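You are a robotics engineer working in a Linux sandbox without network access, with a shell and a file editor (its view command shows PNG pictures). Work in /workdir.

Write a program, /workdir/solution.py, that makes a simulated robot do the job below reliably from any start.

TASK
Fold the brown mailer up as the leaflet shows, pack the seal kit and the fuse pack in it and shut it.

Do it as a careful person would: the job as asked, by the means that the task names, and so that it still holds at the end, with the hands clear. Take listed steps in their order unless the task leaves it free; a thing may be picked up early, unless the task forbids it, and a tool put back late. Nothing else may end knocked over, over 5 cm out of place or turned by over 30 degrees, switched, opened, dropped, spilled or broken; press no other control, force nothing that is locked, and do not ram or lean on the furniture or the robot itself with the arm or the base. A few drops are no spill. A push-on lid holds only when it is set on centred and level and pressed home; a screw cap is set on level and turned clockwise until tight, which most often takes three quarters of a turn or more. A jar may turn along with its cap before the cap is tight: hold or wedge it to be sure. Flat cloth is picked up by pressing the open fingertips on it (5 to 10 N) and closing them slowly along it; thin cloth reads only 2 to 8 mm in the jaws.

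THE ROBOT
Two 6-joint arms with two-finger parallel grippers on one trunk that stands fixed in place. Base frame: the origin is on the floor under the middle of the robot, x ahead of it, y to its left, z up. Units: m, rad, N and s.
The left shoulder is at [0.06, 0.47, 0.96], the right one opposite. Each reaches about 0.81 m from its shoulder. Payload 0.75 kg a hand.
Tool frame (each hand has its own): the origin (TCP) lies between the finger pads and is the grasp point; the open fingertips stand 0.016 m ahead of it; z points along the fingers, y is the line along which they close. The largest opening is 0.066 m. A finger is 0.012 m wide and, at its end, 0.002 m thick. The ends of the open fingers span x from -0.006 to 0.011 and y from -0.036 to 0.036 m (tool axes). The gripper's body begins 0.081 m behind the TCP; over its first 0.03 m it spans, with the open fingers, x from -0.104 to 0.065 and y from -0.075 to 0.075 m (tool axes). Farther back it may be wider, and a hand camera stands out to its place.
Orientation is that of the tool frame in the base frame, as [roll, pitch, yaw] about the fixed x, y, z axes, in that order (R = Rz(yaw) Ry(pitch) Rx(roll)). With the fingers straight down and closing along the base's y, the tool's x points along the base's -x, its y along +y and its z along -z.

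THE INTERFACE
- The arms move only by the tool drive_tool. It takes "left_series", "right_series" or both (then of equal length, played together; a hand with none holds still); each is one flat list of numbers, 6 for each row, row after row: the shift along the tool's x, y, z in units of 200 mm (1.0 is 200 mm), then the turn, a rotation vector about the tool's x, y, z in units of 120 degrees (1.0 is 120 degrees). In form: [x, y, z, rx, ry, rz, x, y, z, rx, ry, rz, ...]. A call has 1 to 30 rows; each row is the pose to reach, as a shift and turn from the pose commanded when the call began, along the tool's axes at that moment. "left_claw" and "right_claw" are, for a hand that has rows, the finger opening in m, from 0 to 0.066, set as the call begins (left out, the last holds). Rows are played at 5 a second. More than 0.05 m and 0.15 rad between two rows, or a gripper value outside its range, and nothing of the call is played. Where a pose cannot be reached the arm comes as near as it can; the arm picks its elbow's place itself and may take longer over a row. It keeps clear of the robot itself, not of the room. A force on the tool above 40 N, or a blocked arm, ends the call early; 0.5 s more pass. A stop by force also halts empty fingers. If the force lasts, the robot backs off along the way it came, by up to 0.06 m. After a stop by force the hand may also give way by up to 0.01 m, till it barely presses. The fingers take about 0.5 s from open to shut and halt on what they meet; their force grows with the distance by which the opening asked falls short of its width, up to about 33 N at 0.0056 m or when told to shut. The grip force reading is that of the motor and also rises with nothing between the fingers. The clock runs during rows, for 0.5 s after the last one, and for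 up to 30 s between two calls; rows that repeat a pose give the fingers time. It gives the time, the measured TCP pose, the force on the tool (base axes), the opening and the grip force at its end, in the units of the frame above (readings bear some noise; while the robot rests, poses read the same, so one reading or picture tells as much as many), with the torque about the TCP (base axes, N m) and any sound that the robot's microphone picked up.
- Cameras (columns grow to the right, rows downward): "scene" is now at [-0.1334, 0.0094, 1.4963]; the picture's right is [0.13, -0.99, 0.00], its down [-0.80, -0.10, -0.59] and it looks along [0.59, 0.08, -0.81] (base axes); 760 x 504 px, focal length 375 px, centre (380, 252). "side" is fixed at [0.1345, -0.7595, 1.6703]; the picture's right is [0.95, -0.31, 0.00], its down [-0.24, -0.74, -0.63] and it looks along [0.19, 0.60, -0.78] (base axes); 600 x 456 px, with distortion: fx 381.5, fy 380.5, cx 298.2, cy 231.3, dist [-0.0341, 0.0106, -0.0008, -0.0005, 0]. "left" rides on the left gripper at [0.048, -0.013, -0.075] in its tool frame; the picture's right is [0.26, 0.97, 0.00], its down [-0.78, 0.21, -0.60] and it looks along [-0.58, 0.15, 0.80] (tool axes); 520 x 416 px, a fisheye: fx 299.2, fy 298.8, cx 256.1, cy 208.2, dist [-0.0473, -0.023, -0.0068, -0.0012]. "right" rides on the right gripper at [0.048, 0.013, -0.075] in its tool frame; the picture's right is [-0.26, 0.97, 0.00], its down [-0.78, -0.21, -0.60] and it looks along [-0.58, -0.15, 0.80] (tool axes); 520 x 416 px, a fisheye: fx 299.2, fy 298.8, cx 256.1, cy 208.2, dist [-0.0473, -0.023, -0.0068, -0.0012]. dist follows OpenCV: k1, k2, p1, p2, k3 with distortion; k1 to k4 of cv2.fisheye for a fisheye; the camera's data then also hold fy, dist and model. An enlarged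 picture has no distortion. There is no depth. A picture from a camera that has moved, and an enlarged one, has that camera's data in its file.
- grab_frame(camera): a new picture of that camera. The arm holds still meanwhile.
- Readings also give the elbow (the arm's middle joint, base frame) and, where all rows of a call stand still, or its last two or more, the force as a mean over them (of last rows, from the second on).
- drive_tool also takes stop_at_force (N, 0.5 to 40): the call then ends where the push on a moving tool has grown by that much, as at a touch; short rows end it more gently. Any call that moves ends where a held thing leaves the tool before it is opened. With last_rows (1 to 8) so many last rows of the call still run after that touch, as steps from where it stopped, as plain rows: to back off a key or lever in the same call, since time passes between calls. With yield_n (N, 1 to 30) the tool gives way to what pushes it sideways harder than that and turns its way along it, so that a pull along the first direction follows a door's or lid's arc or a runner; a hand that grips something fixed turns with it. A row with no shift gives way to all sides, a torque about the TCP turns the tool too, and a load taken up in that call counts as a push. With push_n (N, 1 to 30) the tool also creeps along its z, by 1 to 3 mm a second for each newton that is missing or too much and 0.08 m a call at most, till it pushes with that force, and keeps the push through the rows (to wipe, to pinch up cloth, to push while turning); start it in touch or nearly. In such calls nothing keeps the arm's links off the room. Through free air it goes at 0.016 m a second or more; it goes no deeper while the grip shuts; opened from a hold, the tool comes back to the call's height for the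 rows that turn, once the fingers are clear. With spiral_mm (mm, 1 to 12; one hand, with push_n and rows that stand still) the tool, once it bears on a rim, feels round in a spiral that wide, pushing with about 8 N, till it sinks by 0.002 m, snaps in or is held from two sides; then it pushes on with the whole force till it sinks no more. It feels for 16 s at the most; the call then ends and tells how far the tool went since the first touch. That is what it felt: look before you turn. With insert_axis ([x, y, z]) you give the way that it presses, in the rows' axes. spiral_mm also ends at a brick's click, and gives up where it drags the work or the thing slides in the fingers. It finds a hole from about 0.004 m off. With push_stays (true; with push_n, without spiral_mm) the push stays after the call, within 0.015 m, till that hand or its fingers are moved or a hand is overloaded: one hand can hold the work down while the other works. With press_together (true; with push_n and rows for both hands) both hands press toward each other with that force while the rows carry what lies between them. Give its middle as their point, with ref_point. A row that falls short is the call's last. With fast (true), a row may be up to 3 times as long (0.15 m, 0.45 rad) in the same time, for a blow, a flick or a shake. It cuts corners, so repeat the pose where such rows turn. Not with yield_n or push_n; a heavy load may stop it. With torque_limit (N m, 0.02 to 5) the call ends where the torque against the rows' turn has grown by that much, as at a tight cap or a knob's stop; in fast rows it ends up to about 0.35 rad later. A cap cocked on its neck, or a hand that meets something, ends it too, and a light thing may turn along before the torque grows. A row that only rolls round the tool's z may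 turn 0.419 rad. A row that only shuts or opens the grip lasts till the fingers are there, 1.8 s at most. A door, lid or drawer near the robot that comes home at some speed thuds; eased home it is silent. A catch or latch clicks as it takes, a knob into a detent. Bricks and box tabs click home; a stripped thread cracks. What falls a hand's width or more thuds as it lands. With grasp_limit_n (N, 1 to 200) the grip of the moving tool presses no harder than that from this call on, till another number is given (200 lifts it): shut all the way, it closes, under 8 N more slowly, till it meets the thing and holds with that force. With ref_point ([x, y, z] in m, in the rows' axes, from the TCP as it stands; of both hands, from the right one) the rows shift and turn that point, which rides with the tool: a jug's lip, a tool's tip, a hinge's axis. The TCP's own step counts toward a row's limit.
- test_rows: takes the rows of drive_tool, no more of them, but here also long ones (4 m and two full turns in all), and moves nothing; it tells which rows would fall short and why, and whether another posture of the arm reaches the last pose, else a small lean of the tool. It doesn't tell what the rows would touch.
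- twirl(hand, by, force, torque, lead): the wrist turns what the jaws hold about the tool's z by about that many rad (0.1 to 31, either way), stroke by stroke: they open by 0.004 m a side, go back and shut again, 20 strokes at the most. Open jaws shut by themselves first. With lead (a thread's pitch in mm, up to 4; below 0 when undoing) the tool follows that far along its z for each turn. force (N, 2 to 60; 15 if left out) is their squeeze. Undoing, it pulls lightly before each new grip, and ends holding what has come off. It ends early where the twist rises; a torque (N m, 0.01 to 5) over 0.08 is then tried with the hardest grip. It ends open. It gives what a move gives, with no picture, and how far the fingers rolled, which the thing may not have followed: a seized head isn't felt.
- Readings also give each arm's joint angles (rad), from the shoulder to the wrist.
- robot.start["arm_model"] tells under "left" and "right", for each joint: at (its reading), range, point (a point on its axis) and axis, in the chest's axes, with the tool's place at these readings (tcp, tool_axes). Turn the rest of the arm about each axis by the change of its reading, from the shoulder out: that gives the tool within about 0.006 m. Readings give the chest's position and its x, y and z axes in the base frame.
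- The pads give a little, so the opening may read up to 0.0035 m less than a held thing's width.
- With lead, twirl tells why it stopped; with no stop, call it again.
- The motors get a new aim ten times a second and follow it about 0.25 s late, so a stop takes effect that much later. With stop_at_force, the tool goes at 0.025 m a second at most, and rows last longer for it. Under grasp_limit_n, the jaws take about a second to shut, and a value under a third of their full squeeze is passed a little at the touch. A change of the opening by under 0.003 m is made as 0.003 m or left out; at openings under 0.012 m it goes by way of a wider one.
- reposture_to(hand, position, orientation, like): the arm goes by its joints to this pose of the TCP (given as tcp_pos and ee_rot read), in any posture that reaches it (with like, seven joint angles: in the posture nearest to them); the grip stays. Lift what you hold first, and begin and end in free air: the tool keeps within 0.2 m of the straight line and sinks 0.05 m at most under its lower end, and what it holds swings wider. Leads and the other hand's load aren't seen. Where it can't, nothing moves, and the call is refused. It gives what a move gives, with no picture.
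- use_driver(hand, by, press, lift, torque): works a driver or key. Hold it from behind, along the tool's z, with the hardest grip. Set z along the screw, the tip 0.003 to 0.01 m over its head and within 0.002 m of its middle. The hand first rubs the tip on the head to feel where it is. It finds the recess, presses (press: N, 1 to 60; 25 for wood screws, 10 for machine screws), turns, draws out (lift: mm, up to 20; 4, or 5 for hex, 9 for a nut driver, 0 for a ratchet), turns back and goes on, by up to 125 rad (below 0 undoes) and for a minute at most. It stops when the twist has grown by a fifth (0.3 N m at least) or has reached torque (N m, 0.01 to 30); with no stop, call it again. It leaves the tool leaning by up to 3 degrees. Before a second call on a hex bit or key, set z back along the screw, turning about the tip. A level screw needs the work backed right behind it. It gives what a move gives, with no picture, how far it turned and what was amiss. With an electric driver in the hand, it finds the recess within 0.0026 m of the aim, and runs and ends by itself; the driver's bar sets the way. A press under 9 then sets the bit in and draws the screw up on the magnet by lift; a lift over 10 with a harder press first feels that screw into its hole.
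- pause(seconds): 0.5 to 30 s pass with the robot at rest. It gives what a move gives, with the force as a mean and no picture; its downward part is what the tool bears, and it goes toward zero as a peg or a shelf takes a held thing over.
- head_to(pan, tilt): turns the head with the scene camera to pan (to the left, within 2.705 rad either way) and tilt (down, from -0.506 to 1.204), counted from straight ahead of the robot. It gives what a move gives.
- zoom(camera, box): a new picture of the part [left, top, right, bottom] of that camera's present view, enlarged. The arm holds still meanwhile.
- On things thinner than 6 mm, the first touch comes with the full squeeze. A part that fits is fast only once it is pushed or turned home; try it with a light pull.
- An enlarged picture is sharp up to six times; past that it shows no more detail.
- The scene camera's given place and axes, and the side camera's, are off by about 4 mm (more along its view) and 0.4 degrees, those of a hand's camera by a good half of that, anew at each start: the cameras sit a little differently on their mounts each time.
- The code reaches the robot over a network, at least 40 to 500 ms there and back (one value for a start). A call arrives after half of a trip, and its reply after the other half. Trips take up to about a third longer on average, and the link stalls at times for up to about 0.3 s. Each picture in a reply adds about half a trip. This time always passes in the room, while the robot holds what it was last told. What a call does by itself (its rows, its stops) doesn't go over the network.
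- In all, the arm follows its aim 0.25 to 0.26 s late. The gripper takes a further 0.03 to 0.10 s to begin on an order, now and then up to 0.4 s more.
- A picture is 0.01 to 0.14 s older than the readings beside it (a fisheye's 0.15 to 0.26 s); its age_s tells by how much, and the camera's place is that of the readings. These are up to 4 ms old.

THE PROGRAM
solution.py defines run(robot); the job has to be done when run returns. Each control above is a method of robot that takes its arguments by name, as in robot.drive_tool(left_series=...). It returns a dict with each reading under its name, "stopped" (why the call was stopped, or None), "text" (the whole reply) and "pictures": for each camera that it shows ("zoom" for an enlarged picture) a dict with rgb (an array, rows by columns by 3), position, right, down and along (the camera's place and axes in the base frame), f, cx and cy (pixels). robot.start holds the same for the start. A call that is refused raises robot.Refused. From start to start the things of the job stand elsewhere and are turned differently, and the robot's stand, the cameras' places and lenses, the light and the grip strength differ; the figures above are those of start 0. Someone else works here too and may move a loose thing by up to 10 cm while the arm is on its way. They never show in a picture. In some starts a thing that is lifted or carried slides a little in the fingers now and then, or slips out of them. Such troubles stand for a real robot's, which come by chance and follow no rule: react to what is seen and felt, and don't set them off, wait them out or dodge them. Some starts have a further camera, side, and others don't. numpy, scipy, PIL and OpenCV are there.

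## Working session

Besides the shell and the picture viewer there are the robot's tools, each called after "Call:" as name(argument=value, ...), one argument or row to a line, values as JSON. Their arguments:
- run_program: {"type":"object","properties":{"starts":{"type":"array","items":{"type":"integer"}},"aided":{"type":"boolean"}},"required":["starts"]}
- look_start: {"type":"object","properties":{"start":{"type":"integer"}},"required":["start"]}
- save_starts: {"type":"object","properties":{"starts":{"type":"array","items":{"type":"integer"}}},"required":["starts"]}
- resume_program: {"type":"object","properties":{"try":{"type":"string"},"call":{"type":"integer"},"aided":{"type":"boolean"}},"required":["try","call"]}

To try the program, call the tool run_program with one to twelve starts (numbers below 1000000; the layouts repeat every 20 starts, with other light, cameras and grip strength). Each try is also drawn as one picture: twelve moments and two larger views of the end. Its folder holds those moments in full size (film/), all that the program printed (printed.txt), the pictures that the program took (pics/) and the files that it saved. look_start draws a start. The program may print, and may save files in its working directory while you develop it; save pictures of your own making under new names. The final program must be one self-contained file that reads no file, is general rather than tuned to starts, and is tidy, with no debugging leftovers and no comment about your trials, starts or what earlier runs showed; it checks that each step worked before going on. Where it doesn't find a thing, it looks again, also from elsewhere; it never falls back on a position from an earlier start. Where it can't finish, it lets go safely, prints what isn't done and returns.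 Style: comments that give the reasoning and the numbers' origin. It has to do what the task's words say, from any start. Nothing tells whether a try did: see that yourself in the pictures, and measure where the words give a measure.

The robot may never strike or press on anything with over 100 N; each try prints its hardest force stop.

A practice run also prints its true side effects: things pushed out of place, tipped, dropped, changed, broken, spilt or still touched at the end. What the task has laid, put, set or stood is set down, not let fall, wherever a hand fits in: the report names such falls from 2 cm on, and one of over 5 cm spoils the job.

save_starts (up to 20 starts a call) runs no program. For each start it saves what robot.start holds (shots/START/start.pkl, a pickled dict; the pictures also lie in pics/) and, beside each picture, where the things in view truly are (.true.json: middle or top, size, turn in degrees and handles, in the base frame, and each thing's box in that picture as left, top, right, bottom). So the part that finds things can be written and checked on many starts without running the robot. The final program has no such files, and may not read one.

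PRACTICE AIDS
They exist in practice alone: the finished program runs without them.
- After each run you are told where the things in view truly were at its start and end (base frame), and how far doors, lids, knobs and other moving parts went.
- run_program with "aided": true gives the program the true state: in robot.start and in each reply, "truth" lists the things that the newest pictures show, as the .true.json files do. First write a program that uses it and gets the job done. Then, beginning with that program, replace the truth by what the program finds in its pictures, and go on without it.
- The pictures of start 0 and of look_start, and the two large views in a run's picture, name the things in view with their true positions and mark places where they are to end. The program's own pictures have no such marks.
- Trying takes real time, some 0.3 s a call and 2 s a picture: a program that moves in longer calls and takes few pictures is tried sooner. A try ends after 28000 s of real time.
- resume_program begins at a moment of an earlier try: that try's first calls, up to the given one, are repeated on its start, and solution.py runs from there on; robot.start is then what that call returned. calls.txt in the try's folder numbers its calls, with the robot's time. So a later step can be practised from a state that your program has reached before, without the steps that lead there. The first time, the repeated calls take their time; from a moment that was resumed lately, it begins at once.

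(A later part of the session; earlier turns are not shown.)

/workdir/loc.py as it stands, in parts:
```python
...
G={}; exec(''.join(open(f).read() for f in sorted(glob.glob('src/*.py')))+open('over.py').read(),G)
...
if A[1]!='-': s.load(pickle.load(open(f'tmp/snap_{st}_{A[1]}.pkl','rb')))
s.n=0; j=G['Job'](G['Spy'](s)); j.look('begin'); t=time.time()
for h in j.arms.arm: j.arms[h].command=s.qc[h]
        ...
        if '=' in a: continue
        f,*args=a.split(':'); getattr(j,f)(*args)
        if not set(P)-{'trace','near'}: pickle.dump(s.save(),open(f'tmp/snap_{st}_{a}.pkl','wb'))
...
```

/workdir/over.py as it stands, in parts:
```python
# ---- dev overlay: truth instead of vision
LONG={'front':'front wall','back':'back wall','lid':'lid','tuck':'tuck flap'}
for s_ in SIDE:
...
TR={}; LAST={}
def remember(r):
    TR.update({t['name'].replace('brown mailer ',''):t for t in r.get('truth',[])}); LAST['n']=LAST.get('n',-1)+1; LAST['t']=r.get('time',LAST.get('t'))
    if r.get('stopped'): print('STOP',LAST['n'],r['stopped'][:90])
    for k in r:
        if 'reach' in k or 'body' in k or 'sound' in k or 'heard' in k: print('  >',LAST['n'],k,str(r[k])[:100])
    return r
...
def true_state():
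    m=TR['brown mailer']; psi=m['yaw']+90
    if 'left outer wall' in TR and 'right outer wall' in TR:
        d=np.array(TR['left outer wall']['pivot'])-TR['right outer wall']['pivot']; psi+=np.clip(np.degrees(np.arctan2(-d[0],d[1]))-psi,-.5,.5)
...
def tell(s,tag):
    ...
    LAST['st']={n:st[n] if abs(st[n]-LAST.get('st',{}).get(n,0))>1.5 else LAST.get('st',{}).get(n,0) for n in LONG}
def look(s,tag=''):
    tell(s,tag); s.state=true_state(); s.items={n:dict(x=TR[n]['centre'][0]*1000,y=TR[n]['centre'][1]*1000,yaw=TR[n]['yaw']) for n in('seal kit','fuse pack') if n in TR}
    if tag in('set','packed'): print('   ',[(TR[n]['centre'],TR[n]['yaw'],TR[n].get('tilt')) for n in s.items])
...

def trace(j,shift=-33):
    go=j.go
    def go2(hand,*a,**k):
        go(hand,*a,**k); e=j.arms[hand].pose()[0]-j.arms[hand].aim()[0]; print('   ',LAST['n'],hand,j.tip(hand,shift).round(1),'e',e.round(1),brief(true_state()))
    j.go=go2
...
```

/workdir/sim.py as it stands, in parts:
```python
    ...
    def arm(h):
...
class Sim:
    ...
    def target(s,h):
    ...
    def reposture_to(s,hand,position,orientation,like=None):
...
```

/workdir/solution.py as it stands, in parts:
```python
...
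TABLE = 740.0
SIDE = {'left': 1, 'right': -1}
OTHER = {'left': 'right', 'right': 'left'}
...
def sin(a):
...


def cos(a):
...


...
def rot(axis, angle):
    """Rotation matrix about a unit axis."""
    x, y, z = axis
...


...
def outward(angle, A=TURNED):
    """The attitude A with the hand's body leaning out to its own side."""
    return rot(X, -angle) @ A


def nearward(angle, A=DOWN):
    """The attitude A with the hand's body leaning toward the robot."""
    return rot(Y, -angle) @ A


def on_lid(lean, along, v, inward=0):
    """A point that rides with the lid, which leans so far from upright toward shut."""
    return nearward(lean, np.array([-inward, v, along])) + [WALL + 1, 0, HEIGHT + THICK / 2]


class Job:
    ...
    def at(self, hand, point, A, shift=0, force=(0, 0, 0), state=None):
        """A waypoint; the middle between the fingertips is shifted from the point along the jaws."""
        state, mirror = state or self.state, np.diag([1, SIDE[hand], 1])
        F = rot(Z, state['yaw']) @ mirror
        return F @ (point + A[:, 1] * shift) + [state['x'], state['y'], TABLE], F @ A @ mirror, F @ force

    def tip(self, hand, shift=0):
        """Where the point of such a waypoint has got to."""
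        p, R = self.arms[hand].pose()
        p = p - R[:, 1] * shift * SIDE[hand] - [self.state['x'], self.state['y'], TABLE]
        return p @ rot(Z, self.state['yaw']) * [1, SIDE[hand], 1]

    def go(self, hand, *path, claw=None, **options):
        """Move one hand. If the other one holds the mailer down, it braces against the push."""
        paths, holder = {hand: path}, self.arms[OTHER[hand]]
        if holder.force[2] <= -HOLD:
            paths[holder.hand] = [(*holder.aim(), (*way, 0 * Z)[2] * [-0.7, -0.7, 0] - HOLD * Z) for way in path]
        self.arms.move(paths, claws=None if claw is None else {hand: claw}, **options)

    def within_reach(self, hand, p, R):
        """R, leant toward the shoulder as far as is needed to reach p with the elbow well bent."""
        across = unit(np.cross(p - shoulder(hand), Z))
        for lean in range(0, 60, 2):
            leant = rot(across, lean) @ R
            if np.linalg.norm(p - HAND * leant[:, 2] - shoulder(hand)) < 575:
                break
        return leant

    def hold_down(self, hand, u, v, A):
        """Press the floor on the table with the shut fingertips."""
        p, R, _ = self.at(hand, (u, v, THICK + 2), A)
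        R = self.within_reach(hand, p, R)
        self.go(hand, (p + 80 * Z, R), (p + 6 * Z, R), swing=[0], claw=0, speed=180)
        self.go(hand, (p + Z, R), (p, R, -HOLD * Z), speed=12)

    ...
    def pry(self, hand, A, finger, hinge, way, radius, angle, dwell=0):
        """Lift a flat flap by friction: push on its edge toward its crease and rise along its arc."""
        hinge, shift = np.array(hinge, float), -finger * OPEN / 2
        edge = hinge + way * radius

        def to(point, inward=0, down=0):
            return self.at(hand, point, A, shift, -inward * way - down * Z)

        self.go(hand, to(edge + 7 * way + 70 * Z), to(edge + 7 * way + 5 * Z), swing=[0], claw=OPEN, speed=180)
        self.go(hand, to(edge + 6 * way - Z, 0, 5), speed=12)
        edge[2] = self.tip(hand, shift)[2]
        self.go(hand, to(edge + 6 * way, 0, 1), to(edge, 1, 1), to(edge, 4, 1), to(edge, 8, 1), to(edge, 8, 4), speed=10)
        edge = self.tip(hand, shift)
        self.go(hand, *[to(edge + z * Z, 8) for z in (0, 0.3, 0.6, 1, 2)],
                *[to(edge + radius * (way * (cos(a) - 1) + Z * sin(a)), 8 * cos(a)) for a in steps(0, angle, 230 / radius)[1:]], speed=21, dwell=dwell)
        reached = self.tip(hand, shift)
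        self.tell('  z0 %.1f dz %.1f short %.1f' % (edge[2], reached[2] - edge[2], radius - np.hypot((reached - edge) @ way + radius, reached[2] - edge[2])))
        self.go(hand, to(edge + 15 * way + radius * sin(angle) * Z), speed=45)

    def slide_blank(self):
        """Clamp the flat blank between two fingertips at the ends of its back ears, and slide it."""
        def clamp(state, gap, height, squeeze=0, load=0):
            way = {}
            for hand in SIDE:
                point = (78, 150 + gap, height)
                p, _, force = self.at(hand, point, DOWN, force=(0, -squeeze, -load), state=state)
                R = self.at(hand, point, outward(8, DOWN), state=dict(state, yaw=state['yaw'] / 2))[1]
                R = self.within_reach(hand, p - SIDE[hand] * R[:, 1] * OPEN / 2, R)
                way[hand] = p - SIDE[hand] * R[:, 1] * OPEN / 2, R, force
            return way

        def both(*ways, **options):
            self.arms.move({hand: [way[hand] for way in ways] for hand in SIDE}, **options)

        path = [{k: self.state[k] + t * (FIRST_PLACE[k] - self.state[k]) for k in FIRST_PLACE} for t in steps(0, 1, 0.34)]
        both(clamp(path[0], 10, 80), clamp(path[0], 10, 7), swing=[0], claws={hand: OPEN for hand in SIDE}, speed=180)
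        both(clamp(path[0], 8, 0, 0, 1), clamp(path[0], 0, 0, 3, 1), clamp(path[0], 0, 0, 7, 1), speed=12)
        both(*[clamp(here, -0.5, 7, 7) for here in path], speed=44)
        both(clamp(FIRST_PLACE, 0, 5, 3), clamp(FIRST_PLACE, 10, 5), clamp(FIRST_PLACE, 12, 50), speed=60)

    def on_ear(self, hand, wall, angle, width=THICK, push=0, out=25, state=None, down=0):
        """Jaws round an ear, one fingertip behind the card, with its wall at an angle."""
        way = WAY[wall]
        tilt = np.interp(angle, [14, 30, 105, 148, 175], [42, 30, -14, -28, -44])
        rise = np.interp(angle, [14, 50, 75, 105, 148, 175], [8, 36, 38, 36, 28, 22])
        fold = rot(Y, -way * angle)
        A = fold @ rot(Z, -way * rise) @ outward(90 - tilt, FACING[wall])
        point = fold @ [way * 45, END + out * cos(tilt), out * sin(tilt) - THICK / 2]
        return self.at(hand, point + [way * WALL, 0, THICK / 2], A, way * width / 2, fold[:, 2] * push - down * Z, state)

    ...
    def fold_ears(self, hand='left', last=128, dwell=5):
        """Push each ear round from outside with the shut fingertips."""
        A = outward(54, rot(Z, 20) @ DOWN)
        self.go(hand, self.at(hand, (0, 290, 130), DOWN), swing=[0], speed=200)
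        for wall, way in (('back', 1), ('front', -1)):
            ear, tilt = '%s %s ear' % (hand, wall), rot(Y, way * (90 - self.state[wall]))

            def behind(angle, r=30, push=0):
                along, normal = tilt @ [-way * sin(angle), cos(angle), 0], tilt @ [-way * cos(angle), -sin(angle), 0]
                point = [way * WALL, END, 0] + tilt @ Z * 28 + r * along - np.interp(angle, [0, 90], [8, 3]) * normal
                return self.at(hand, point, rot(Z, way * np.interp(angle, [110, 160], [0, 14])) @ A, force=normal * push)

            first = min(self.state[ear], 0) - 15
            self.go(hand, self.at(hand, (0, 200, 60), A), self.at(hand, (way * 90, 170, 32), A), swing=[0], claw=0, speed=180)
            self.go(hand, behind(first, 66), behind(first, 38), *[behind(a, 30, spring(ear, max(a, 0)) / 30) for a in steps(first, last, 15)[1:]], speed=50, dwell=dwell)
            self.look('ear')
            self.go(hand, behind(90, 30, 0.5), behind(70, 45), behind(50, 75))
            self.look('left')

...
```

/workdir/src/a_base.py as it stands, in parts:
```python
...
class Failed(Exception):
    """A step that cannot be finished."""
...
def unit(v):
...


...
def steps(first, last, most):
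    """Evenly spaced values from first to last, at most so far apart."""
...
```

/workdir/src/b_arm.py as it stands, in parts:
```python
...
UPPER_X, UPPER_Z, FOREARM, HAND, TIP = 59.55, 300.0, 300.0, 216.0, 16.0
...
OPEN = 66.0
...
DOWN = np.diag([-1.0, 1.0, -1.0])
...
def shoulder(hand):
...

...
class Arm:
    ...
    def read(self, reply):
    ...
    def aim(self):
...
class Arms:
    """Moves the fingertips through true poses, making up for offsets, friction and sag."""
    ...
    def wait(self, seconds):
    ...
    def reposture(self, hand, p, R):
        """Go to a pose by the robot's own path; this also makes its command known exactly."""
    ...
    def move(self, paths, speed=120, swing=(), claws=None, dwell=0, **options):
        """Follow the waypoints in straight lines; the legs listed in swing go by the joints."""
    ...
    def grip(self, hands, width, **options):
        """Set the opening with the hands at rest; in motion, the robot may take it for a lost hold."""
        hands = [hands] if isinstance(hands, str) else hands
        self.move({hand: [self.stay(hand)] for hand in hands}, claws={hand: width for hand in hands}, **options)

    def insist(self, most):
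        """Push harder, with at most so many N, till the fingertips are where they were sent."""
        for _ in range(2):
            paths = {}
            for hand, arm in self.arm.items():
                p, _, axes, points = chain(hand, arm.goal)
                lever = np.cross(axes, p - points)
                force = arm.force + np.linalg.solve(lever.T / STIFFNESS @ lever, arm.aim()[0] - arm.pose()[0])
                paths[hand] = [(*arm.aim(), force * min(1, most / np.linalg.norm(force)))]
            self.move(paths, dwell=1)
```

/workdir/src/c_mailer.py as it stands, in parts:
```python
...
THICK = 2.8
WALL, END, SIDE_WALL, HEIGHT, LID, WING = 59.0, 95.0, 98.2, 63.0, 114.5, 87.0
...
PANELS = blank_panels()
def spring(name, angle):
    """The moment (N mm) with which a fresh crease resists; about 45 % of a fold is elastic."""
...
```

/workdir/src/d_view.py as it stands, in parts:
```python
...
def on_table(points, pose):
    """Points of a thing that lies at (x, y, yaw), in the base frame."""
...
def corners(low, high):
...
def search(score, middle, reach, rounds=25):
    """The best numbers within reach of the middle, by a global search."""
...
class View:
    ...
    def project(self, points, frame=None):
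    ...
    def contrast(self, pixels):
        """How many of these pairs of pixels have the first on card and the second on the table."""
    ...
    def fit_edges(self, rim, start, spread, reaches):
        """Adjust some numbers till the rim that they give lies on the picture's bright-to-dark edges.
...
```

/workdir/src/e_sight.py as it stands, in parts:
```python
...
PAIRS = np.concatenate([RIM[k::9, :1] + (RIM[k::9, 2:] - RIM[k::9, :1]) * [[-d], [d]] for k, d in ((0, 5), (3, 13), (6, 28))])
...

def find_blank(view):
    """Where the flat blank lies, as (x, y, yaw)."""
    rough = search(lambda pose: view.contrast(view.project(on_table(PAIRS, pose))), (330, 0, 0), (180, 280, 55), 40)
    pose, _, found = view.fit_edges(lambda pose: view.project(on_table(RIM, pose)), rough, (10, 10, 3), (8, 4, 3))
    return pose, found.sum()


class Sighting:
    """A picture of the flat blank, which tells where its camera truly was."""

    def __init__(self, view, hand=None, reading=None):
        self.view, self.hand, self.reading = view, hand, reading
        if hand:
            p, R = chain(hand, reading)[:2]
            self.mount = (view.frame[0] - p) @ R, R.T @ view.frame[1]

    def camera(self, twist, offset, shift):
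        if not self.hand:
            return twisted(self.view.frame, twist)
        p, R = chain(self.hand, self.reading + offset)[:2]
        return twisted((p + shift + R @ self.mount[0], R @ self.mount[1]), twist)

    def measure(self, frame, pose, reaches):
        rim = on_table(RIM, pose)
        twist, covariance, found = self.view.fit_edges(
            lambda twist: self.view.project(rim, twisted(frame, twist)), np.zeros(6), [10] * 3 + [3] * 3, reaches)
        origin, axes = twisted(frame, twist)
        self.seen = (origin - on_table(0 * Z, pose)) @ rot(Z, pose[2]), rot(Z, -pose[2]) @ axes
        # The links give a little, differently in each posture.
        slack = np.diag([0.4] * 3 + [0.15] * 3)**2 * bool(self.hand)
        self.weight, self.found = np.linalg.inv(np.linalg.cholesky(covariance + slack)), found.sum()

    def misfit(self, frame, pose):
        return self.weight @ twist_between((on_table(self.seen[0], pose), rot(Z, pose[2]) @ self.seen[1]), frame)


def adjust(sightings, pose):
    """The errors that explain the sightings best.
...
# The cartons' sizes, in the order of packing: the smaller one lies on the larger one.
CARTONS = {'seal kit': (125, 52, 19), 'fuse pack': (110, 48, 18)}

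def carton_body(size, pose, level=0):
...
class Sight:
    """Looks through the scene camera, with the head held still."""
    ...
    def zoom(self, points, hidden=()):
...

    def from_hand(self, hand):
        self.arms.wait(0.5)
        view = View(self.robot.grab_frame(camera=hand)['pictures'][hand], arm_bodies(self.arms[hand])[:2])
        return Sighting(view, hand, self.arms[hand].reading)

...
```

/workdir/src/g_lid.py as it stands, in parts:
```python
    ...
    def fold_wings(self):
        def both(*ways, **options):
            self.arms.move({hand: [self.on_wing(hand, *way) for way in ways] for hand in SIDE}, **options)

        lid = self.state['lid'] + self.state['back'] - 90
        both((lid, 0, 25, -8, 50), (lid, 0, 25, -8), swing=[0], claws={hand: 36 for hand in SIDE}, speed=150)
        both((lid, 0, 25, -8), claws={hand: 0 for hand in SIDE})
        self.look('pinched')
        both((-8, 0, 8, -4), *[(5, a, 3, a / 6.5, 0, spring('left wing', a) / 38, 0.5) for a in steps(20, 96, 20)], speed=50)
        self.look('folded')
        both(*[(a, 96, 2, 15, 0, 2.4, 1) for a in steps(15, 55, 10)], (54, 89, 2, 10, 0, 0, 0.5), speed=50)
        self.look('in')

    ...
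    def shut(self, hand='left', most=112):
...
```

```bash
cd /workdir && rm src/g_lid.py && cat > src/f_job.py <<'E'
# ---------------------------------------------------------------------------------------------
# The job
# ---------------------------------------------------------------------------------------------
# Hand poses are written for the left hand in the mailer's frame and mirrored for the right.
# In DOWN the jaws close along v and the gripper's bulky side faces the lid. That side faces the
# robot in TURNED, outward in ACROSS and inward in ALONG.
TURNED, ACROSS, ALONG, ASKEW = (rot(Z, angle) @ DOWN for angle in (180, 90, -90, -150))
WAY = {'back': 1, 'front': -1}
FACING = {'back': TURNED, 'front': DOWN}
HOLD = 17
# The blank is longer than the room between the leaflet and the place where both arms reach all
# round it, so its back wall is raised at a nearer place first.
FIRST_PLACE = {'x': 298.0, 'y': 0.0, 'yaw': 0.0}
WORK_PLACE = {'x': 410.0, 'y': 0.0, 'yaw': 0.0}
# Where a hand has room to turn, and where it is out of the picture.
BESIDE, AWAY = np.array([380, 320, TABLE + 165]), np.array([330, 520, TABLE + 220])


def outward(angle, A):
    """The attitude A with the hand's body leaning out to its own side."""
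    return rot(X, -angle) @ A


def nearward(angle, A):
    """The attitude A with the hand's body leaning toward the robot."""
    return rot(Y, -angle) @ A


def mirrored(hand, p, A):
    mirror = np.diag([1, SIDE[hand], 1])
    return mirror @ p, mirror @ A @ mirror


def bearing(hand, p):
    return np.degrees(np.arctan2(*(p - shoulder(hand))[1::-1]))


def beside(hand, waypoint):
    """The pose beside the mailer with the wrist about as at a waypoint."""
    p = BESIDE * [1, SIDE[hand], 1]
    return p, rot(Z, bearing(hand, p) - bearing(hand, waypoint[0])) @ waypoint[1]


def within_reach(hand, p, R):
    """R, leant toward the shoulder as far as is needed to reach p with the elbow well bent."""
    across = unit(np.cross(p - shoulder(hand), Z))
    for lean in range(0, 60, 2):
        leant = rot(across, lean) @ R
        if np.linalg.norm(p - HAND * leant[:, 2] - shoulder(hand)) < 575:
            break
    return leant


def on_lid(lean, along, v, inward=0):
    """A point that rides with the lid, which leans so far from upright toward shut."""
    return nearward(lean, np.array([-inward, v, along])) + [WALL + 1, 0, HEIGHT + THICK / 2]


class Job:
    def __init__(self, robot):
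        self.robot = robot
        self.arms = Arms(robot)
        self.sight = Sight(robot, self.arms)
        self.state = {}

    # ----- Getting about

    def at(self, hand, point, A, shift=0, force=(0, 0, 0), state=None):
        """A waypoint; the middle between the fingertips is shifted from the point along the jaws."""
        state, mirror = state or self.state, np.diag([1, SIDE[hand], 1])
        F = rot(Z, state['yaw']) @ mirror
        return F @ (point + A[:, 1] * shift) + [state['x'], state['y'], TABLE], F @ A @ mirror, F @ force

    def tip(self, hand, shift=0):
        """Where the point of such a waypoint has got to."""
        p, R = self.arms[hand].pose()
        p = p - R[:, 1] * shift * SIDE[hand] - [self.state['x'], self.state['y'], TABLE]
        return p @ rot(Z, self.state['yaw']) * [1, SIDE[hand], 1]

    def go(self, hand, *path, claw=None, **options):
        """Move one hand. If the other one holds the mailer down, it braces against the push."""
        paths, holder = {hand: path}, self.arms[OTHER[hand]]
        if holder.force[2] <= -HOLD:
            paths[holder.hand] = [(*holder.aim(), (*way, 0 * Z)[2] * [-0.7, -0.7, 0] - HOLD * Z) for way in path]
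        self.arms.move(paths, claws=None if claw is None else {hand: claw}, **options)

    def both(self, path, hands=SIDE, claw=None, **options):
        """Move the hands together; path gives a hand's waypoints."""
        self.arms.move({hand: path(hand) for hand in hands}, claws=None if claw is None else dict.fromkeys(hands, claw), **options)

    def enter(self, path, hands=SIDE, claw=OPEN):
        self.both(lambda hand: [beside(hand, path(hand)[0]), *path(hand)], hands, claw, swing=[0, 1], speed=200)

    def withdraw(self, hand, back=0, up=0):
        """Waypoints that draw back along the fingers, then go up."""
        p, R = self.arms[hand].aim()
        p = p - back * R[:, 2]
        return [(p + min(up, 3) * Z, R), (p + up * Z, R)]

    def leave(self, hands=SIDE, back=0, up=0):
        def path(hand):
            out = self.withdraw(hand, back, up)
            return [*out, beside(hand, out[-1])]

        self.both(path, hands, swing=[2], speed=200)

    def stand_back(self, hands=SIDE):
        self.both(lambda hand: [mirrored(hand, AWAY, DOWN)], hands, swing=[0], speed=280)

    def pinch(self, hands, what):
        self.arms.grip(hands, 0)
        if not all(0.8 < self.arms[hand].width < 5 for hand in hands):
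            raise Failed('the jaws missed the ' + what)

    def hold_down(self, hand, u, v, A):
        """Press the floor on the table with the shut fingertips."""
        p, R, _ = self.at(hand, (u, v, THICK + 2), A)
        R = within_reach(hand, p, R)
        self.enter(lambda _: [(p + 90 * Z, R), (p + 6 * Z, R)], [hand], 0)
        self.go(hand, (p + Z, R), (p, R, -HOLD * Z), speed=12)

    # ----- Getting ready

    def calibrate(self):
        """Show each hand's camera the flat blank, with the wrist in all the ways the job needs."""
        tour = (((290, 90, 100), DOWN), ((380, 150, 90), ALONG), ((470, 110, 110), ASKEW),
                ((470, 200, 100), outward(40, rot(Z, -120) @ DOWN)), ((320, 190, 80), outward(48, rot(Z, 20) @ DOWN)),
                ((340, 170, 150), nearward(50, outward(95, ACROSS))), ((380, 30, 140), outward(50, ACROSS)))
        for hand in SIDE:
            self.arms.reposture(hand, *mirrored(hand, AWAY, DOWN))
        view, pose = self.sight.blank()
        sightings, aside = [Sighting(view)], np.clip(on_table(85 * X, pose)[1] / 2, -60, 60)
        for hand in SIDE:
            for point, A in tour:
                p, R = mirrored(hand, point, A)
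                p = p + [0, aside, TABLE]
                self.go(hand, (p, within_reach(hand, p, R)), swing=[0], claw=OPEN, speed=220)
                sightings.append(self.sight.from_hand(hand))
            self.stand_back([hand])
        if abs(self.sight.blank()[1] - pose).max() > 1:
            raise Failed('the blank was moved')
        pose, errors = adjust(sightings, pose)
        self.sight.twist = errors[None][0]
        for hand in SIDE:
            self.arms[hand].offset, self.arms[hand].shift = errors[hand][1:]
        self.state = dict(zip(FIRST_PLACE, pose), **dict.fromkeys(list(PANELS)[1:], 0.0))

    def carry(self, name, pose, target, level=0):
        """Take a carton across its width and set it down at (x, y, yaw), on a level above the table."""
        hand = 'left' if pose[1] > 0 else 'right'
        p, q = on_table(8 * Z, pose), on_table((8 + level) * Z, target)
        # Of the two ways to hold it, take the one with the gripper's bulky side away from the
        # leaflet and the lid, if the wrist turns that far.
        turn = min((a for a in pose[2] % 180 + 180 * np.arange(-2, 2) if abs(a - bearing(hand, p)) < 160),
                   key=lambda a: cos(a + 40 * SIDE[hand]))
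        end = target[2] % 180 - 180 * (turn < 0)
        R = within_reach(hand, p, rot(Z, turn - end) @ within_reach(hand, q, rot(Z, end) @ DOWN))
        S = rot(Z, end - turn) @ R
        self.go(hand, (p + 150 * Z, R), (p + 60 * Z, R), swing=[0], claw=OPEN, speed=200)
        self.tell('hover ' + name)
        self.go(hand, (p + 20 * Z, R), (p, R), speed=60)
        self.arms.grip([hand], 0, grasp_limit_n=10)
        self.tell('gripped')
        if abs(self.arms[hand].width + 1 - CARTONS[name][1]) > 5:
            raise Failed('the jaws missed the ' + name)
        high = (HEIGHT + 28 if level else 16) * Z
        self.go(hand, (p + 8 * Z, R), (p + high, R), (q + high - level * Z + bool(level) * 220 * SIDE[hand] * Y, S),
                (q + high - level * Z, S), (q + 8 * Z, S), speed=100)
        self.go(hand, (q, S, -2 * Z), speed=12)
        self.tell('set')
        self.arms.grip([hand], self.arms[hand].width + 9, grasp_limit_n=200)
        self.leave([hand], up=90 - level)
        self.stand_back([hand])

    def clear_away(self, name):
        pose = self.find(name)
        side = np.sign(pose[1])
        limit = max(325, side * self.state['y'] + 255)
        if (side * carton_body(CARTONS[name], pose)[:, 1]).min() < limit:
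            self.carry(name, pose, (420, side * (limit + 70), 90))

    def slide_blank(self):
        """Clamp the flat blank between two fingertips at the ends of its back ears, and slide it."""
        def clamp(hand, t, gap, height, squeeze=0, load=0):
            state = {key: self.state[key] + t * (FIRST_PLACE[key] - self.state[key]) for key in FIRST_PLACE}
            p, _, force = self.at(hand, (78, 150 + gap, height), DOWN, force=(0, -squeeze, -load), state=state)
            R = rot(Z, state['yaw'] / 2) @ mirrored(hand, p, outward(8, DOWN))[1]
            R = within_reach(hand, p - SIDE[hand] * R[:, 1] * OPEN / 2, R)
            return p - SIDE[hand] * R[:, 1] * OPEN / 2, R, force

        self.enter(lambda h: [clamp(h, 0, 10, 80), clamp(h, 0, 10, 7)])
        self.both(lambda h: [clamp(h, 0, 8, 0, 0, 1), clamp(h, 0, 0, 0, 3, 1), clamp(h, 0, 0, 0, 7, 1)], speed=12)
        self.both(lambda h: [clamp(h, t, -0.5, 7, 7) for t in steps(0, 1, 0.34)], speed=44)
        self.both(lambda h: [clamp(h, 1, 0, 5, 3), clamp(h, 1, 10, 5), clamp(h, 1, 12, 50)], speed=60)
        self.leave()
        self.look('slid')

    # ----- The back and front walls

    def pry(self, hand, A, finger, u, hinge, radius, angle, dwell=0):
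        """Lift a flat flap by friction: push on its edge toward its crease and rise along its arc."""
        edge, shift = np.array([u, hinge + radius, 0.0]), -finger * OPEN / 2

        def to(point, inward=0, down=0):
            return self.at(hand, point, A, shift, (0, -inward, -down))

        self.enter(lambda _: [to(edge + [0, 7, 70]), to(edge + [0, 7, 5])], [hand])
        self.go(hand, to(edge + [0, 6, -1], 0, 5), speed=12)
        edge[2] = self.tip(hand, shift)[2]
        self.tell('  z %.1f' % edge[2])
        self.go(hand, to(edge + 6 * Y, 0, 1), to(edge, 1, 1), to(edge, 4, 1), to(edge, 8, 1), to(edge, 8, 4), speed=10)
        self.tell('  met %s' % (self.tip(hand, shift) - edge).round(1))
        edge = self.tip(hand, shift)
        arc = [to(edge + radius * np.array([0, cos(a) - 1, sin(a)]), 8 * cos(a)) for a in steps(0, angle, 230 / radius)]
        self.go(hand, *[to(edge + z * Z, 8) for z in (0, 0.3, 0.6, 1, 2)], *arc[1:], speed=21, dwell=dwell)
        self.go(hand, to(edge + [0, 15, radius * sin(angle)]), speed=45)
        self.tell('pried')

    def on_ear(self, hand, wall, angle, width=THICK, push=0, out=25, state=None):
        """Jaws round an ear, one fingertip behind the card, with its wall at an angle."""
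        way = WAY[wall]
        tilt = np.interp(angle, [14, 30, 105, 148, 175], [42, 30, -14, -28, -44])
        rise = np.interp(angle, [14, 50, 75, 105, 148, 175], [8, 36, 38, 36, 28, 22])
        fold = rot(Y, -way * angle)
        A = fold @ rot(Z, -way * rise) @ outward(90 - tilt, FACING[wall])
        point = fold @ [way * 45, END + out * cos(tilt), out * sin(tilt) - THICK / 2]
        return self.at(hand, point + [way * WALL, 0, THICK / 2], A, way * width / 2, fold[:, 2] * push, state)

    def lift_wall(self, wall, hand='left'):
        way = WAY[wall]

        def ramp(u, v, w):
            return self.at(hand, (way * u, v, w), outward(48, FACING[wall]), way * 20)

        self.hold_down(OTHER[hand], 5 * way, -35, outward(8, DOWN) if wall == 'back' else nearward(-2, outward(14, ALONG)))
        self.pry(hand, outward(10, FACING[wall]), -way, way * 80, END, 55, 35)
        self.go(hand, ramp(94, 175, 30), ramp(94, 160, 4), claw=40, swing=[0])
        self.go(hand, ramp(94, 140, 4), ramp(98, 124, 12), self.on_ear(hand, wall, 0, 40), speed=35)
        self.go(hand, self.on_ear(hand, wall, 0, 14), claw=14)
        self.go(hand, self.on_ear(hand, wall, 0))
        self.pinch([hand], 'ear')
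        self.go(hand, *[self.on_ear(hand, wall, a, push=spring(wall, a) / 32) for a in steps(14, 98, 12)], speed=60, dwell=10)
        self.tell('lifted')
        self.go(hand, self.on_ear(hand, wall, 84, push=3), speed=60)
        self.leave([OTHER[hand]], up=90)
        self.look('up')

    def raise_wall(self, wall):
        hands = list(SIDE)
        if self.state[wall] < 30:
            self.lift_wall(wall, hands.pop(0))
        now = self.state[wall]

        def turn(angles, push, speed=60):
            self.both(lambda h: [self.on_ear(h, wall, a, push=push(a), state=WORK_PLACE) for a in angles], speed=speed)

        self.enter(lambda h: [self.on_ear(h, wall, now, out=out) for out in (90, 25)], hands, 50)
        self.pinch(hands, 'ear')
        self.tell('both')
        turn([84], lambda a: 1.5)
        self.tell('carried')
        turn([96, 108, 120, 130], lambda a: spring(wall, a) / 76)
        turn([140, 152], lambda a: (a - 100) / 8, speed=30)
        self.tell('pushed')
        self.arms.wait(12)
        self.tell('over')
        turn(steps(140, 84, 15), lambda a: (a - 84) / 24)
        self.arms.grip(SIDE, 24)
        self.both(lambda h: [self.on_ear(h, wall, 84, out=85, state=WORK_PLACE)])
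        self.leave()
        self.look(wall)

    # ----- The side walls

    def fold_ears(self, hand, last, dwell):
        """Push each ear round from outside with the shut fingertips."""
        A = outward(54, rot(Z, 20) @ DOWN)
        self.enter(lambda _: [self.at(hand, (0, 200, 60), A)], [hand], 0)
        for wall, way in WAY.items():
            ear, tilt = '%s %s ear' % (hand, wall), rot(Y, way * (90 - self.state[wall]))

            def behind(angle, r=30, push=0):
                along, normal = tilt @ [-way * sin(angle), cos(angle), 0], tilt @ [-way * cos(angle), -sin(angle), 0]
                point = [way * WALL, END, 0] + tilt @ Z * 28 + r * along - np.interp(angle, [0, 90], [8, 3]) * normal
                return self.at(hand, point, rot(Z, way * np.interp(angle, [110, 160], [0, 14])) @ A, force=normal * push)

            first = min(self.state[ear], 0) - 15
            self.go(hand, self.at(hand, (0, 200, 60), A), self.at(hand, (way * 90, 170, 32), A), speed=180)
            self.go(hand, behind(first, 66), behind(first, 38),
                    *[behind(a, 30, spring(ear, max(a, 0)) / 30) for a in steps(first, last, 15)[1:]], speed=50, dwell=dwell)
            self.tell('ear')
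            self.go(hand, behind(90, 30, 0.5), behind(70, 45), behind(50, 75), self.at(hand, (0, 200, 60), A))
        self.leave([hand])
        self.look('ears')

    def lift_side(self, hand):
        def to(v, z, lean):
            return self.at(hand, (0, v, z), nearward(max(0, 16 - lean / 2), outward(lean, DOWN)), -20)

        self.pry(hand, outward(10, DOWN), 1, 0, 164, 65, 48, dwell=5)
        self.go(hand, to(245, 25, 48), to(238, 4, 48), claw=40, swing=[0])
        self.go(hand, to(210, 4, 48), to(195, 20, 48), speed=40)
        self.go(hand, *[to(SIDE_WALL + r * cos(a), r * sin(a), lean) for a, r, lean in
                        ((25, 88, 45), (45, 75, 32), (65, 62, 20), (80, 56, 12), (90, 56, 8))], speed=80, dwell=10)
        self.go(hand, to(125, 55, 15), to(160, 110, 25), to(200, 120, 25), to(250, 90, 25))
        self.look('free')

    def over_side(self, hand, v, z, lean, width, push=0, down=0):
        """Open jaws astride the side wall, the inner fingertip at (v, z)."""
        return self.at(hand, (-8, v, z), nearward(11, outward(lean, DOWN)), width / 2, (0, -push, -down))

    def sweep(self, hand):
        def to(*where):
            return self.over_side(hand, *where)

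        self.go(hand, to(205, 50, 30, OPEN), claw=OPEN)
        self.go(hand, to(150, 55, 30, OPEN), to(120, 75, 30, OPEN, 1), to(100, 84, 25, OPEN, 1.5), speed=70)
        self.go(hand, to(80, 86, 22, OPEN, 1.5), to(62, 78, 20, OPEN, 1.5, 1), to(52, 68, 18, OPEN, 1, 1), speed=50)
        self.go(hand, to(56, 64, 18, 50, 0, 1), claw=50, speed=40)
        self.tell('held')

    def square(self, hand):
        self.go(hand, *self.withdraw(hand, up=30), self.at(hand, (0, 110, 90), outward(15, ASKEW)))
        for wall, v, lean in (('front', 80, 15), ('back', 117, 48)):
            way, ear, now = WAY[wall], self.state['%s %s ear' % (hand, wall)] * (v > END), self.state[wall]

            def to(angle, back=0, pull=0, down=0):
                tilt = rot(Y, way * (90 - angle)) @ rot(Z, way * ear)
                A = rot(Y, -way * (5 + (90 - angle) / 4)) @ tilt @ outward(lean, ALONG)
                point = [way * WALL, END, THICK / 2] + tilt @ [0, v - END, 44] - back * A[:, 2]
                return self.at(hand, point, A, force=(-way * pull, 0, -down))

            self.go(hand, to(now, 50), to(now), swing=[0], claw=30, speed=150)
            self.pinch([hand], wall + ' wall')
            self.go(hand, to(now, 0, 0, 12), to(86, 0, 1.5, 12), speed=25, dwell=2)
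            self.tell('pulled')
            if wall == 'front':
                self.go(hand, to(88, 0, 1))
                self.arms.grip([hand], 30)
                self.go(hand, to(88, 45))

    def roll_in(self, hand):
        def to(*where):
            return self.over_side(hand, *where)

        helper = OTHER[hand]
        self.go(hand, to(52, 58, 12, 50, 0, 1), to(52, 38, 0, 50, 0, 2), to(55, 29, -9, 50, 0, 2), speed=30)
        self.tell('down')
        if self.arms[helper].width > 0.8:
            self.go(helper, self.arms[helper].aim())
            self.arms.grip([helper], 30)
            self.leave([helper], back=60, up=60)
        self.arms.grip([hand], 32)
        self.go(hand, to(69, 20, -9, 32, 0, 1), speed=30)
        self.arms.grip([hand], 0)
        self.tell('pinched')
        self.arms.grip([hand], 0, grasp_limit_n=5)
        p, R = self.arms[hand].pose()[0], self.arms[hand].aim()[1]
        self.go(hand, (p, R), (p - 2 * Z, R, -6 * Z), (p - 4 * Z, R, -12 * Z), speed=10, dwell=2)
        self.go(hand, (p - 4 * Z, R))
        self.arms.grip([hand], 40, grasp_limit_n=200)
        self.leave([hand], up=75)

    def fold_side(self, hand):
        holder = OTHER[hand]
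        first = self.state[holder + ' outer'] < 80
        self.hold_down(holder, -5, 35, nearward(4, outward(14, ASKEW)))
        if self.state[hand + ' outer'] < 25:
            self.fold_ears(hand, *((128, 5) if first else (150, 20)))
            self.lift_side(hand)
        self.sweep(hand)
        if first:
            self.square(holder)
        else:
            self.go(holder, *self.withdraw(holder, up=20), *[self.at(holder, (0, v, 88), outward(14, ASKEW)) for v in (70, 160)])
            self.leave([holder])
        self.roll_in(hand)
        self.look('locked')

    # ----- Packing and shutting

    def pack(self, name):
        level = THICK + (name == 'fuse pack') * CARTONS['seal kit'][2]
        self.stand_back()
        middle = self.at('left', (2, 0, 0), DOWN)[0]
        self.carry(name, self.find(name), (*middle[:2], self.state['yaw'] + 90), level)
        self.look('packed')

    def on_wing(self, hand, lid, wing, slant, splay, out=0, push=0, shut=0):
        fold = nearward(lid, rot(Z, wing))
        A = fold @ outward(slant, nearward(-splay, ALONG))
        point = on_lid(lid, 83, WING) + fold @ (38 * Y) - out * A[:, 2]
        return self.at(hand, point, A, force=-push * fold[:, 0] - nearward(lid, shut * X))

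    def fold_wings(self):
        lid = self.state['lid'] + self.state['back'] - 90
        self.enter(lambda h: [self.on_wing(h, lid, 0, 25, -8, out) for out in (50, 0)], claw=36)
        self.pinch(SIDE, 'wing')
        fold = [(-8, 0, 8, -4)] + [(5, a, 3, a / 6.5, 0, spring('left wing', a) / 38, 0.5) for a in steps(20, 96, 20)]
        lower = [(a, 96, 2, 15, 0, 2.4, 1) for a in steps(15, 55, 10)] + [(54, 89, 2, 5, 0, 0, 0.5)]
        self.both(lambda h: [self.on_wing(h, *way) for way in fold + lower], speed=50)
        self.tell('in')

    def leave_wing(self, hand):
        self.arms.grip([hand], 26)
        p, R, _ = self.on_wing(hand, 54, 89, 2, 5, 40)
        self.go(hand, (p, R), speed=60)
        self.go(hand, (p + [0, 110 * SIDE[hand], 10], nearward(-20, R)), speed=90)

    def tuck_in(self, hand='left', most=116):
        holder = OTHER[hand]

        def to(lid, tuck, out=0, shut=0):
            A = nearward(lid + tuck, rot(Z, -tuck / 9) @ outward(100 + tuck / 8, ACROSS))
            point = on_lid(lid, LID, 70) + nearward(lid + min(tuck, 105), 25 * Z) - out * A[:, 2]
            return self.at(hand, point, A, force=-nearward(lid, shut * X))

        def behind(*point):
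            return self.at(holder, point, outward(35, DOWN))

        self.leave_wing(hand)
        self.go(hand, self.at(hand, (-40, 200, 130), outward(40, DOWN)), swing=[0], claw=40, speed=150)
        self.look('out')
        lid = self.state['lid'] + self.state['back'] - 90
        self.go(hand, to(lid, 0, 90), to(lid, 0), swing=[0], speed=150)
        self.pinch([hand], 'tuck flap')
        self.leave_wing(holder)
        way = [behind(60, 200, 110), behind(95, 60, 90), behind(WALL + 28, 0, 44), behind(WALL + 16, 0, 44)]
        self.go(holder, *way, swing=[0], claw=0, speed=150)
        self.tell('held')
        self.go(hand, *[to(52, a) for a in steps(15, most, 20)], speed=60)
        self.tell('over')
        self.go(hand, to(58, most, 0, 1), to(65, most, 0, 1.5), to(73, most - 4, 0, 2), speed=30)
        self.tell('entered')
        self.go(hand, to(73, 100, 0, 1), speed=30)
        self.arms.grip([hand], 12)
        self.go(hand, to(73, 100, 50), speed=60)
        self.leave([hand], back=20, up=60)
        self.go(holder, *way[-2::-1])
        self.leave([holder])
        self.look('let')

    def press_lid(self, hand='left'):
        def top(lid, up=0, push=0):
            return self.at(hand, on_lid(lid, 98, 10, -2 - up), outward(15, ACROSS), force=-push * Z)

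        self.enter(lambda _: [top(62, 35)], [hand], 0)
        self.go(hand, top(70, 3), top(80, 0, 2), top(90, 0, 3), top(90, 0, 6), speed=30, dwell=10)
        self.leave([hand], up=60)
        self.look('shut')
E
python - <<'E'
s=open('src/b_arm.py').read()
s=s.replace("        hands = [hands] if isinstance(hands, str) else hands\n","")
s=s[:s.index("    def insist(")]+"\n"
open('src/b_arm.py','w').write(s)
s=open('src/e_sight.py').read()
a=s.index("def find_blank"); b=s.index("class Sighting")
s=s[:a]+s[b:]
s=s.replace("    def from_hand(",'''    def blank(self):
        """A view of the flat blank, and its (x, y, yaw)."""
        view = self.zoom(corners((220, -380, TABLE), (680, 420, TABLE)))
        rough = search(lambda pose: view.contrast(view.project(on_table(PAIRS, pose))), (330, 0, 0), (180, 280, 55), 50)
        pose, _, found = view.fit_edges(lambda pose: view.project(on_table(RIM, pose)), rough, (10, 10, 3), (8, 4, 3))
        if found.sum() < 150:
            raise Failed('the flat blank is not in sight')
        return view, pose

    def from_hand(''')
open('src/e_sight.py','w').write(s)

s=open('over.py').read()
a=s.index("def look(s"); b=s.index("def trace")
s=s[:a]+'''FIX=[0,0,0,0,0]; SHOTS=[]
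def fix(x,y,yaw):
    p=rot(Z,FIX[4])@[x-FIX[0],y-FIX[1],0]; return p[0]+FIX[2],p[1]+FIX[3],yaw+FIX[4]
def fixed_state():
    st=true_state(); st['x'],st['y'],st['yaw']=fix(st['x'],st['y'],st['yaw']); return st
def true_item(n): return np.array(fix(TR[n]['centre'][0]*1000,TR[n]['centre'][1]*1000,TR[n]['yaw']))
def record(s,tag,pts):
    import copy
    if not REAL: return
    s.sight.zoom(pts); SHOTS.append(dict(tag=tag,n=LAST['n'],pic=LAST['pic'],arms={h:dict(a.__dict__) for h,a in s.arms.arm.items()},twist=s.sight.twist,state=fixed_state(),seen=LAST['seen'],items={n:true_item(n) for n in CARTONS if n in TR}))
def look(s,tag=''):
    record(s,tag,np.r_[corners((230,-250,740),(600,250,740)),[[560,0,985]]])
    tell(s,tag); s.state=fixed_state()
    if tag in('packed',): print('   ',[(TR[n]['centre'],TR[n]['yaw'],TR[n].get('tilt')) for n in CARTONS])
def find(s,n):
    record(s,'wide '+n,corners((220,-560,740),(760,560,740))); record(s,'near '+n,carton_body((260,260,0),(*true_item(n)[:2],0))); return true_item(n)
cal0=Job.calibrate
def calibrate(s):
    cal0(s); st=true_state(); FIX[:]=st['x'],st['y'],s.state['x'],s.state['y'],s.state['yaw']-st['yaw']; print('cal',np.round(FIX,1),*[(s.arms[h].offset*1000).round() for h in SIDE])
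Job.look=look; Job.tell=tell; Job.find=find; Job.calibrate=calibrate; REAL=False

'''+s[b:]
s=s.replace("    if r.get('stopped')","    if r.get('pictures'): LAST['pic']=list(r['pictures'].values())[0]; LAST['seen']=[t['name'] for t in r.get('truth',[])]\n    if r.get('stopped')")
open('over.py','w').write(s)
s=open('loc.py').read()
s=s.replace("f,*args=a.split(':'); getattr(j,f)(*args)","f,*args=a.split(':'); getattr(j,f)(*[x.replace('-',' ') for x in args])")
s=s.replace("s.n=0; j=","if A[1]=='-':\n    for h in('left','right'): s.reposture_to(h,[.33,.52*G['SIDE'][h],.976],[3.1416,0,3.1416])\n    s.start=s.out()\ns.n=0; j=")
open('loc.py','w').write(s)
E
python loc.py 6 - clear_away:seal-kit clear_away:fuse-pack slide_blank raise_wall:back raise_wall:front
```

```text
2 5s begin 343 -5 7.1 |   w 66 66 e 0 0
7 20s slid 301 0 -0.3 | lbe=4 rbe=4  w 66 66 e 0 0
11 32s   z 0.2 301 0 -0.3 | lbe=2 rbe=2  w 66 0 e 2 3
12 34s   met [-1.  -0.5  0.1] 301 0 -0.3 |   w 67 0 e 1 2
   touch 13 L:rail/R:d405=8mm
   touch 14 L:rail/R:d405=8mm
14 39s pried 301 0 -0.3 | lbe=16  w 66 0 e 0 2
   touch 20 lid/R:d405=2.6N
   touch 21 lid/R:d405=1.3N
21 59s lifted 301 0 -0.3 | back=93 lid=-62 lbe=-4 rbe=0  w 3 0 e 1 2
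   touch 22 lid/R:d405=1.7N
   touch 23 lid/R:d405=1.3N
23 64s up 295 -1 0.0 | back=81 lid=-32  w 3 0 e 5 0
25 69s both 295 -1 0.3 |   w 3 3 e 5 0
26 72s carried 403 -0 0.3 | lid=-29 rbe=-3  w 3 3 e 5 4
   touch 27 L:fish/L wing=6mm
   touch 28 L:fish/L wing=6mm
28 76s pushed 402 -0 0.0 | back=140 lbe=-22 rbe=-22  w 3 3 e 4 3
29 88s over 402 -0 0.0 |   w 3 3 e 4 3
   touch 30 L:fish/L wing=4mm R:fish/R wing=5mm
33 97s back 408 0 0.3 | back=73 lbe=-3 rbe=-2  w 24 24 e 0 0
   touch 36 L:d405/R:d405=0mm L:mount/R:d405=11mm
   touch 37 L:d405/R:d405=3mm L:mount/R:d405=11mm
37 111s   z 0.2 408 0 0.3 | back=71  w 66 0 e 2 1
   touch 38 L:d405/R:d405=7.8N L:mount/R:d405=7mm
38 113s   met [-0.2  0.3  0.1] 408 0 0.3 |   w 66 0 e 1 1
   touch 39 L:d405/R:d405=21.1N L:mount/R:d405=7mm
   touch 40 L:d405/R:d405=21.4N
40 118s pried 408 0 0.0 | lfe=4  w 66 0 e 0 1
   touch 41 L:d405/R:d405=11mm
args=a.split(':'); getattr(j,f)(*[x.replace('-',' ') for x in args])
                          ~~~~~~~~~~~~^^^^^^^^^^^^^^^^^^^^^^^^^^^^^^^^^^^^^
  File "<string>", line 811, in raise_wall
  File "<string>", line 801, in lift_wall
  File "<string>", line 673, in pinch
Failed: the jaws missed the ear

real 21s
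```

```bash
cd /workdir && python - <<'E'
s=open('src/f_job.py').read()
s=s.replace("self.hold_down(OTHER[hand], 5 * way, -35, outward(8, DOWN) if wall == 'back' else nearward(-2, outward(14, ALONG)))","self.hold_down(OTHER[hand], 3 * way, -38, outward(10, DOWN if wall == 'back' else TURNED))")
s=s.replace('''        def turn(angles, push, speed=60):
            self.both(lambda h: [self.on_ear(h, wall, a, push=push(a), state=WORK_PLACE) for a in angles], speed=speed)
''','''        def turn(*stages, speed=60):
            self.both(lambda h: [(*self.on_ear(h, wall, angle, state=WORK_PLACE)[:2], -down * Z) for angle, down in stages], speed=speed)
''')
s=s.replace("turn([84], lambda a: 1.5)","turn((84, 0))").replace("turn([96, 108, 120, 130], lambda a: spring(wall, a) / 76)","turn((96, 1), (108, 2), (120, 3), (130, 4))").replace("turn([140, 152], lambda a: (a - 100) / 8, speed=30)","turn((140, 7), (152, 11), speed=30)").replace("turn(steps(140, 84, 15), lambda a: (a - 84) / 24)","turn((140, 3), (126, 2), (112, 1), (98, 0), (84, 0))")
open('src/f_job.py','w').write(s)
E
python loc.py 6 slide_blank raise_wall:back raise_wall:front fold_side:left fold_side:right pack:seal-kit pack:fuse-pack fold_wings tuck_in press_lid | cut -c1-150
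```

```text
2 20s begin 301 0 -0.3 | lbe=4 rbe=4  w 66 66 e 0 0
6 33s   z 0.2 301 0 -0.3 | lbe=2 rbe=2  w 66 0 e 2 3
7 35s   met [-1.  -0.5  0.1] 301 0 -0.3 |   w 67 0 e 1 2
   touch 8 L:rail/R:d405=10mm
   touch 9 L:rail/R:d405=10mm
9 40s pried 301 0 -0.3 | lbe=16  w 66 0 e 0 2
   touch 15 lid/R:d405=1.9N
   touch 16 lid/R:d405=1.4N
16 59s lifted 301 0 -0.3 | back=93 lid=-62 lbe=-4 rbe=0  w 3 0 e 1 2
   touch 17 lid/R:d405=1.3N
   touch 18 lid/R:d405=0.8N
18 65s up 295 -1 0.0 | back=81 lid=-32  w 3 0 e 5 0
20 69s both 295 -1 0.3 |   w 3 3 e 5 0
21 72s carried 406 -0 0.3 | lid=-30 rbe=-2  w 3 3 e 2 1
   touch 23 L:fish/L wing=6mm
23 77s pushed 405 0 0.0 | back=141 lbe=-19 rbe=-19  w 3 3 e 2 1
24 89s over 405 0 0.0 | lid=-29  w 3 3 e 1 1
   touch 25 L:fish/L wing=5mm R:fish/R wing=5mm
28 97s back 408 0 0.0 | back=74 lbe=-2 rbe=-2  w 24 24 e 0 0
   touch 32 L:rail/R:rail=11mm
   touch 33 L:rail/R:rail=11mm
33 115s   z 0.2 408 0 0.0 | back=72  w 66 0 e 2 2
   touch 34 L:rail/R:rail=12mm
34 117s   met [-0.9 -0.3  0.1] 408 0 0.0 |   w 67 0 e 1 2
36 122s pried 408 0 0.0 | lfe=12  w 66 0 e 0 2
43 139s lifted 408 0 0.0 | front=94 lfe=-4  w 3 0 e 2 3
45 144s up 413 2 -0.9 | front=80 tilt 1 w 3 0 e 5 0
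48 154s both 413 2 -1.5 |  tilt 2 w 3 3 e 6 1
49 155s carried 413 -0 -1.2 |  tilt 2 w 3 3 e 4 2
51 159s pushed 415 -0 0.0 | front=141 lfe=-19 rfe=-19  w 3 3 e 2 2
52 171s over 415 -0 0.0 |   w 3 3 e 2 3
56 180s front 410 -0 -0.6 | front=78 lfe=-2 rfe=-1  w 24 24 e 0 0
62 200s ear 410 -0 -0.6 | front=76 back=68 lbe=126  w 0 0 e 7 2
65 209s ear 410 -0 -0.6 | back=70 lfe=130 lbe=65  w 0 0 e 2 2
67 214s ears 410 -0 -0.6 | lfe=68  w 0 0 e 0 2
69 219s   z 0.2 410 -0 -0.6 |   w 66 0 e 2 2
70 221s   met [-1.1 -0.7  0.1] 410 -0 -0.6 | lbe=63  w 67 0 e 1 2
72 228s pried 410 -0 -0.6 | lfe=66 lt=4 li=13  w 66 0 e 0 2
   touch 75 L inner/L:fish=5mm
76 241s free 410 -2 -5.9 | front=74 lo=28 lt=-46 li=18 rfe=-4  w 40 0 e 0 2
80 248s held 411 -4 -6.4 | front=64 back=62 lfe=117 lbe=115 lo=102 lt=-35 li=-90  w 59 0 e 33 2
s=a.split(':'); getattr(j,f)(*[x.replace('-',' ') for x in args])
                          ~~~~~~~~~~~~^^^^^^^^^^^^^^^^^^^^^^^^^^^^^^^^^^^^^
  File "<string>", line 933, in fold_side
  File "<string>", line 894, in square
  File "<string>", line 673, in pinch
Failed: the jaws missed the front wall

real 26s
```

```bash
cd /workdir && sed -i 's/turn((140, 7), (152, 11), speed=30)/turn((145, 7), (160, 11), speed=30)/; s/self.on_ear(hand, wall, 84, push=3)/self.on_ear(hand, wall, 84, push=1)/' src/f_job.py && python loc.py 6 slide_blank raise_wall:back raise_wall:front | cut -c1-150 | grep -v "  z \|met\|rail/R"; python loc.py 6 raise_wall:front fold_side:left -v 180,15,420,19,22,12,90,130 | tail -12 | cut -c1-150
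```

```text
2 20s begin 301 0 -0.3 | lbe=4 rbe=4  w 66 66 e 0 0
9 40s pried 301 0 -0.3 | lbe=16  w 66 0 e 0 2
   touch 15 lid/R:d405=1.9N
   touch 16 lid/R:d405=1.4N
16 59s lifted 301 0 -0.3 | back=93 lid=-62 lbe=-4 rbe=0  w 3 0 e 1 2
   touch 17 lid/R:d405=1.5N
   touch 18 lid/R:d405=0.6N
18 65s up 299 0 0.3 | back=81 lid=-33 lbe=-3  w 3 0 e 1 0
20 69s both 299 0 0.3 |   w 3 3 e 1 0
21 72s carried 406 0 0.3 | lid=-31 rbe=-3  w 3 3 e 2 1
   touch 23 L:fish/L wing=5mm
23 77s pushed 406 1 -0.3 | back=145 lid=-29 lbe=-25 rbe=-24  w 3 3 e 5 5
   touch 24 L:fish/L wing=5mm
24 89s over 406 1 -0.3 |   w 3 3 e 5 5
   touch 25 L:fish/L wing=5mm R:fish/R wing=5mm
28 98s back 408 0 0.0 | back=77 lbe=-3 rbe=-3  w 24 24 e 0 0
36 122s pried 408 0 0.0 | lfe=12  w 66 0 e 0 2
43 139s lifted 408 1 0.0 | front=94 lfe=-4  w 3 0 e 2 3
45 145s up 409 1 0.0 | front=81 lfe=-1 tilt 1 w 3 0 e 3 0
48 154s both 409 0 -0.3 |  tilt 1 w 3 3 e 2 1
49 155s carried 410 0 0.0 | rfe=-2 tilt 1 w 3 3 e 3 1
51 160s pushed 412 0 0.6 | front=146 lfe=-22 rfe=-23  w 3 3 e 4 4
52 172s over 412 0 0.6 |   w 3 3 e 5 4
56 180s front 409 0 -0.3 | front=80 lfe=-2 rfe=-2  w 24 24 e 0 0
real 17s
   touch 26 L inner/L:rail=9.7N
26 250s held 399 -16 -1.2 | front=78 back=73 lid=-27 lfe=83 lbe=81 lo=68 lt=-27 li=23 rfe=-7 rbe=-6 ro=2 tilt 2 w 50 0 e 7 11
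   touch 27 L inner/L:rail=34.9N
   touch 28 deck/R inner=3.2N
s=a.split(':'); getattr(j,f)(*[x.replace('-',' ') for x in args])
                          ~~~~~~~~~~~~^^^^^^^^^^^^^^^^^^^^^^^^^^^^^^^^^^^^^
  File "<string>", line 933, in fold_side
  File "<string>", line 894, in square
  File "<string>", line 673, in pinch
Failed: the jaws missed the front wall

real 7s
```

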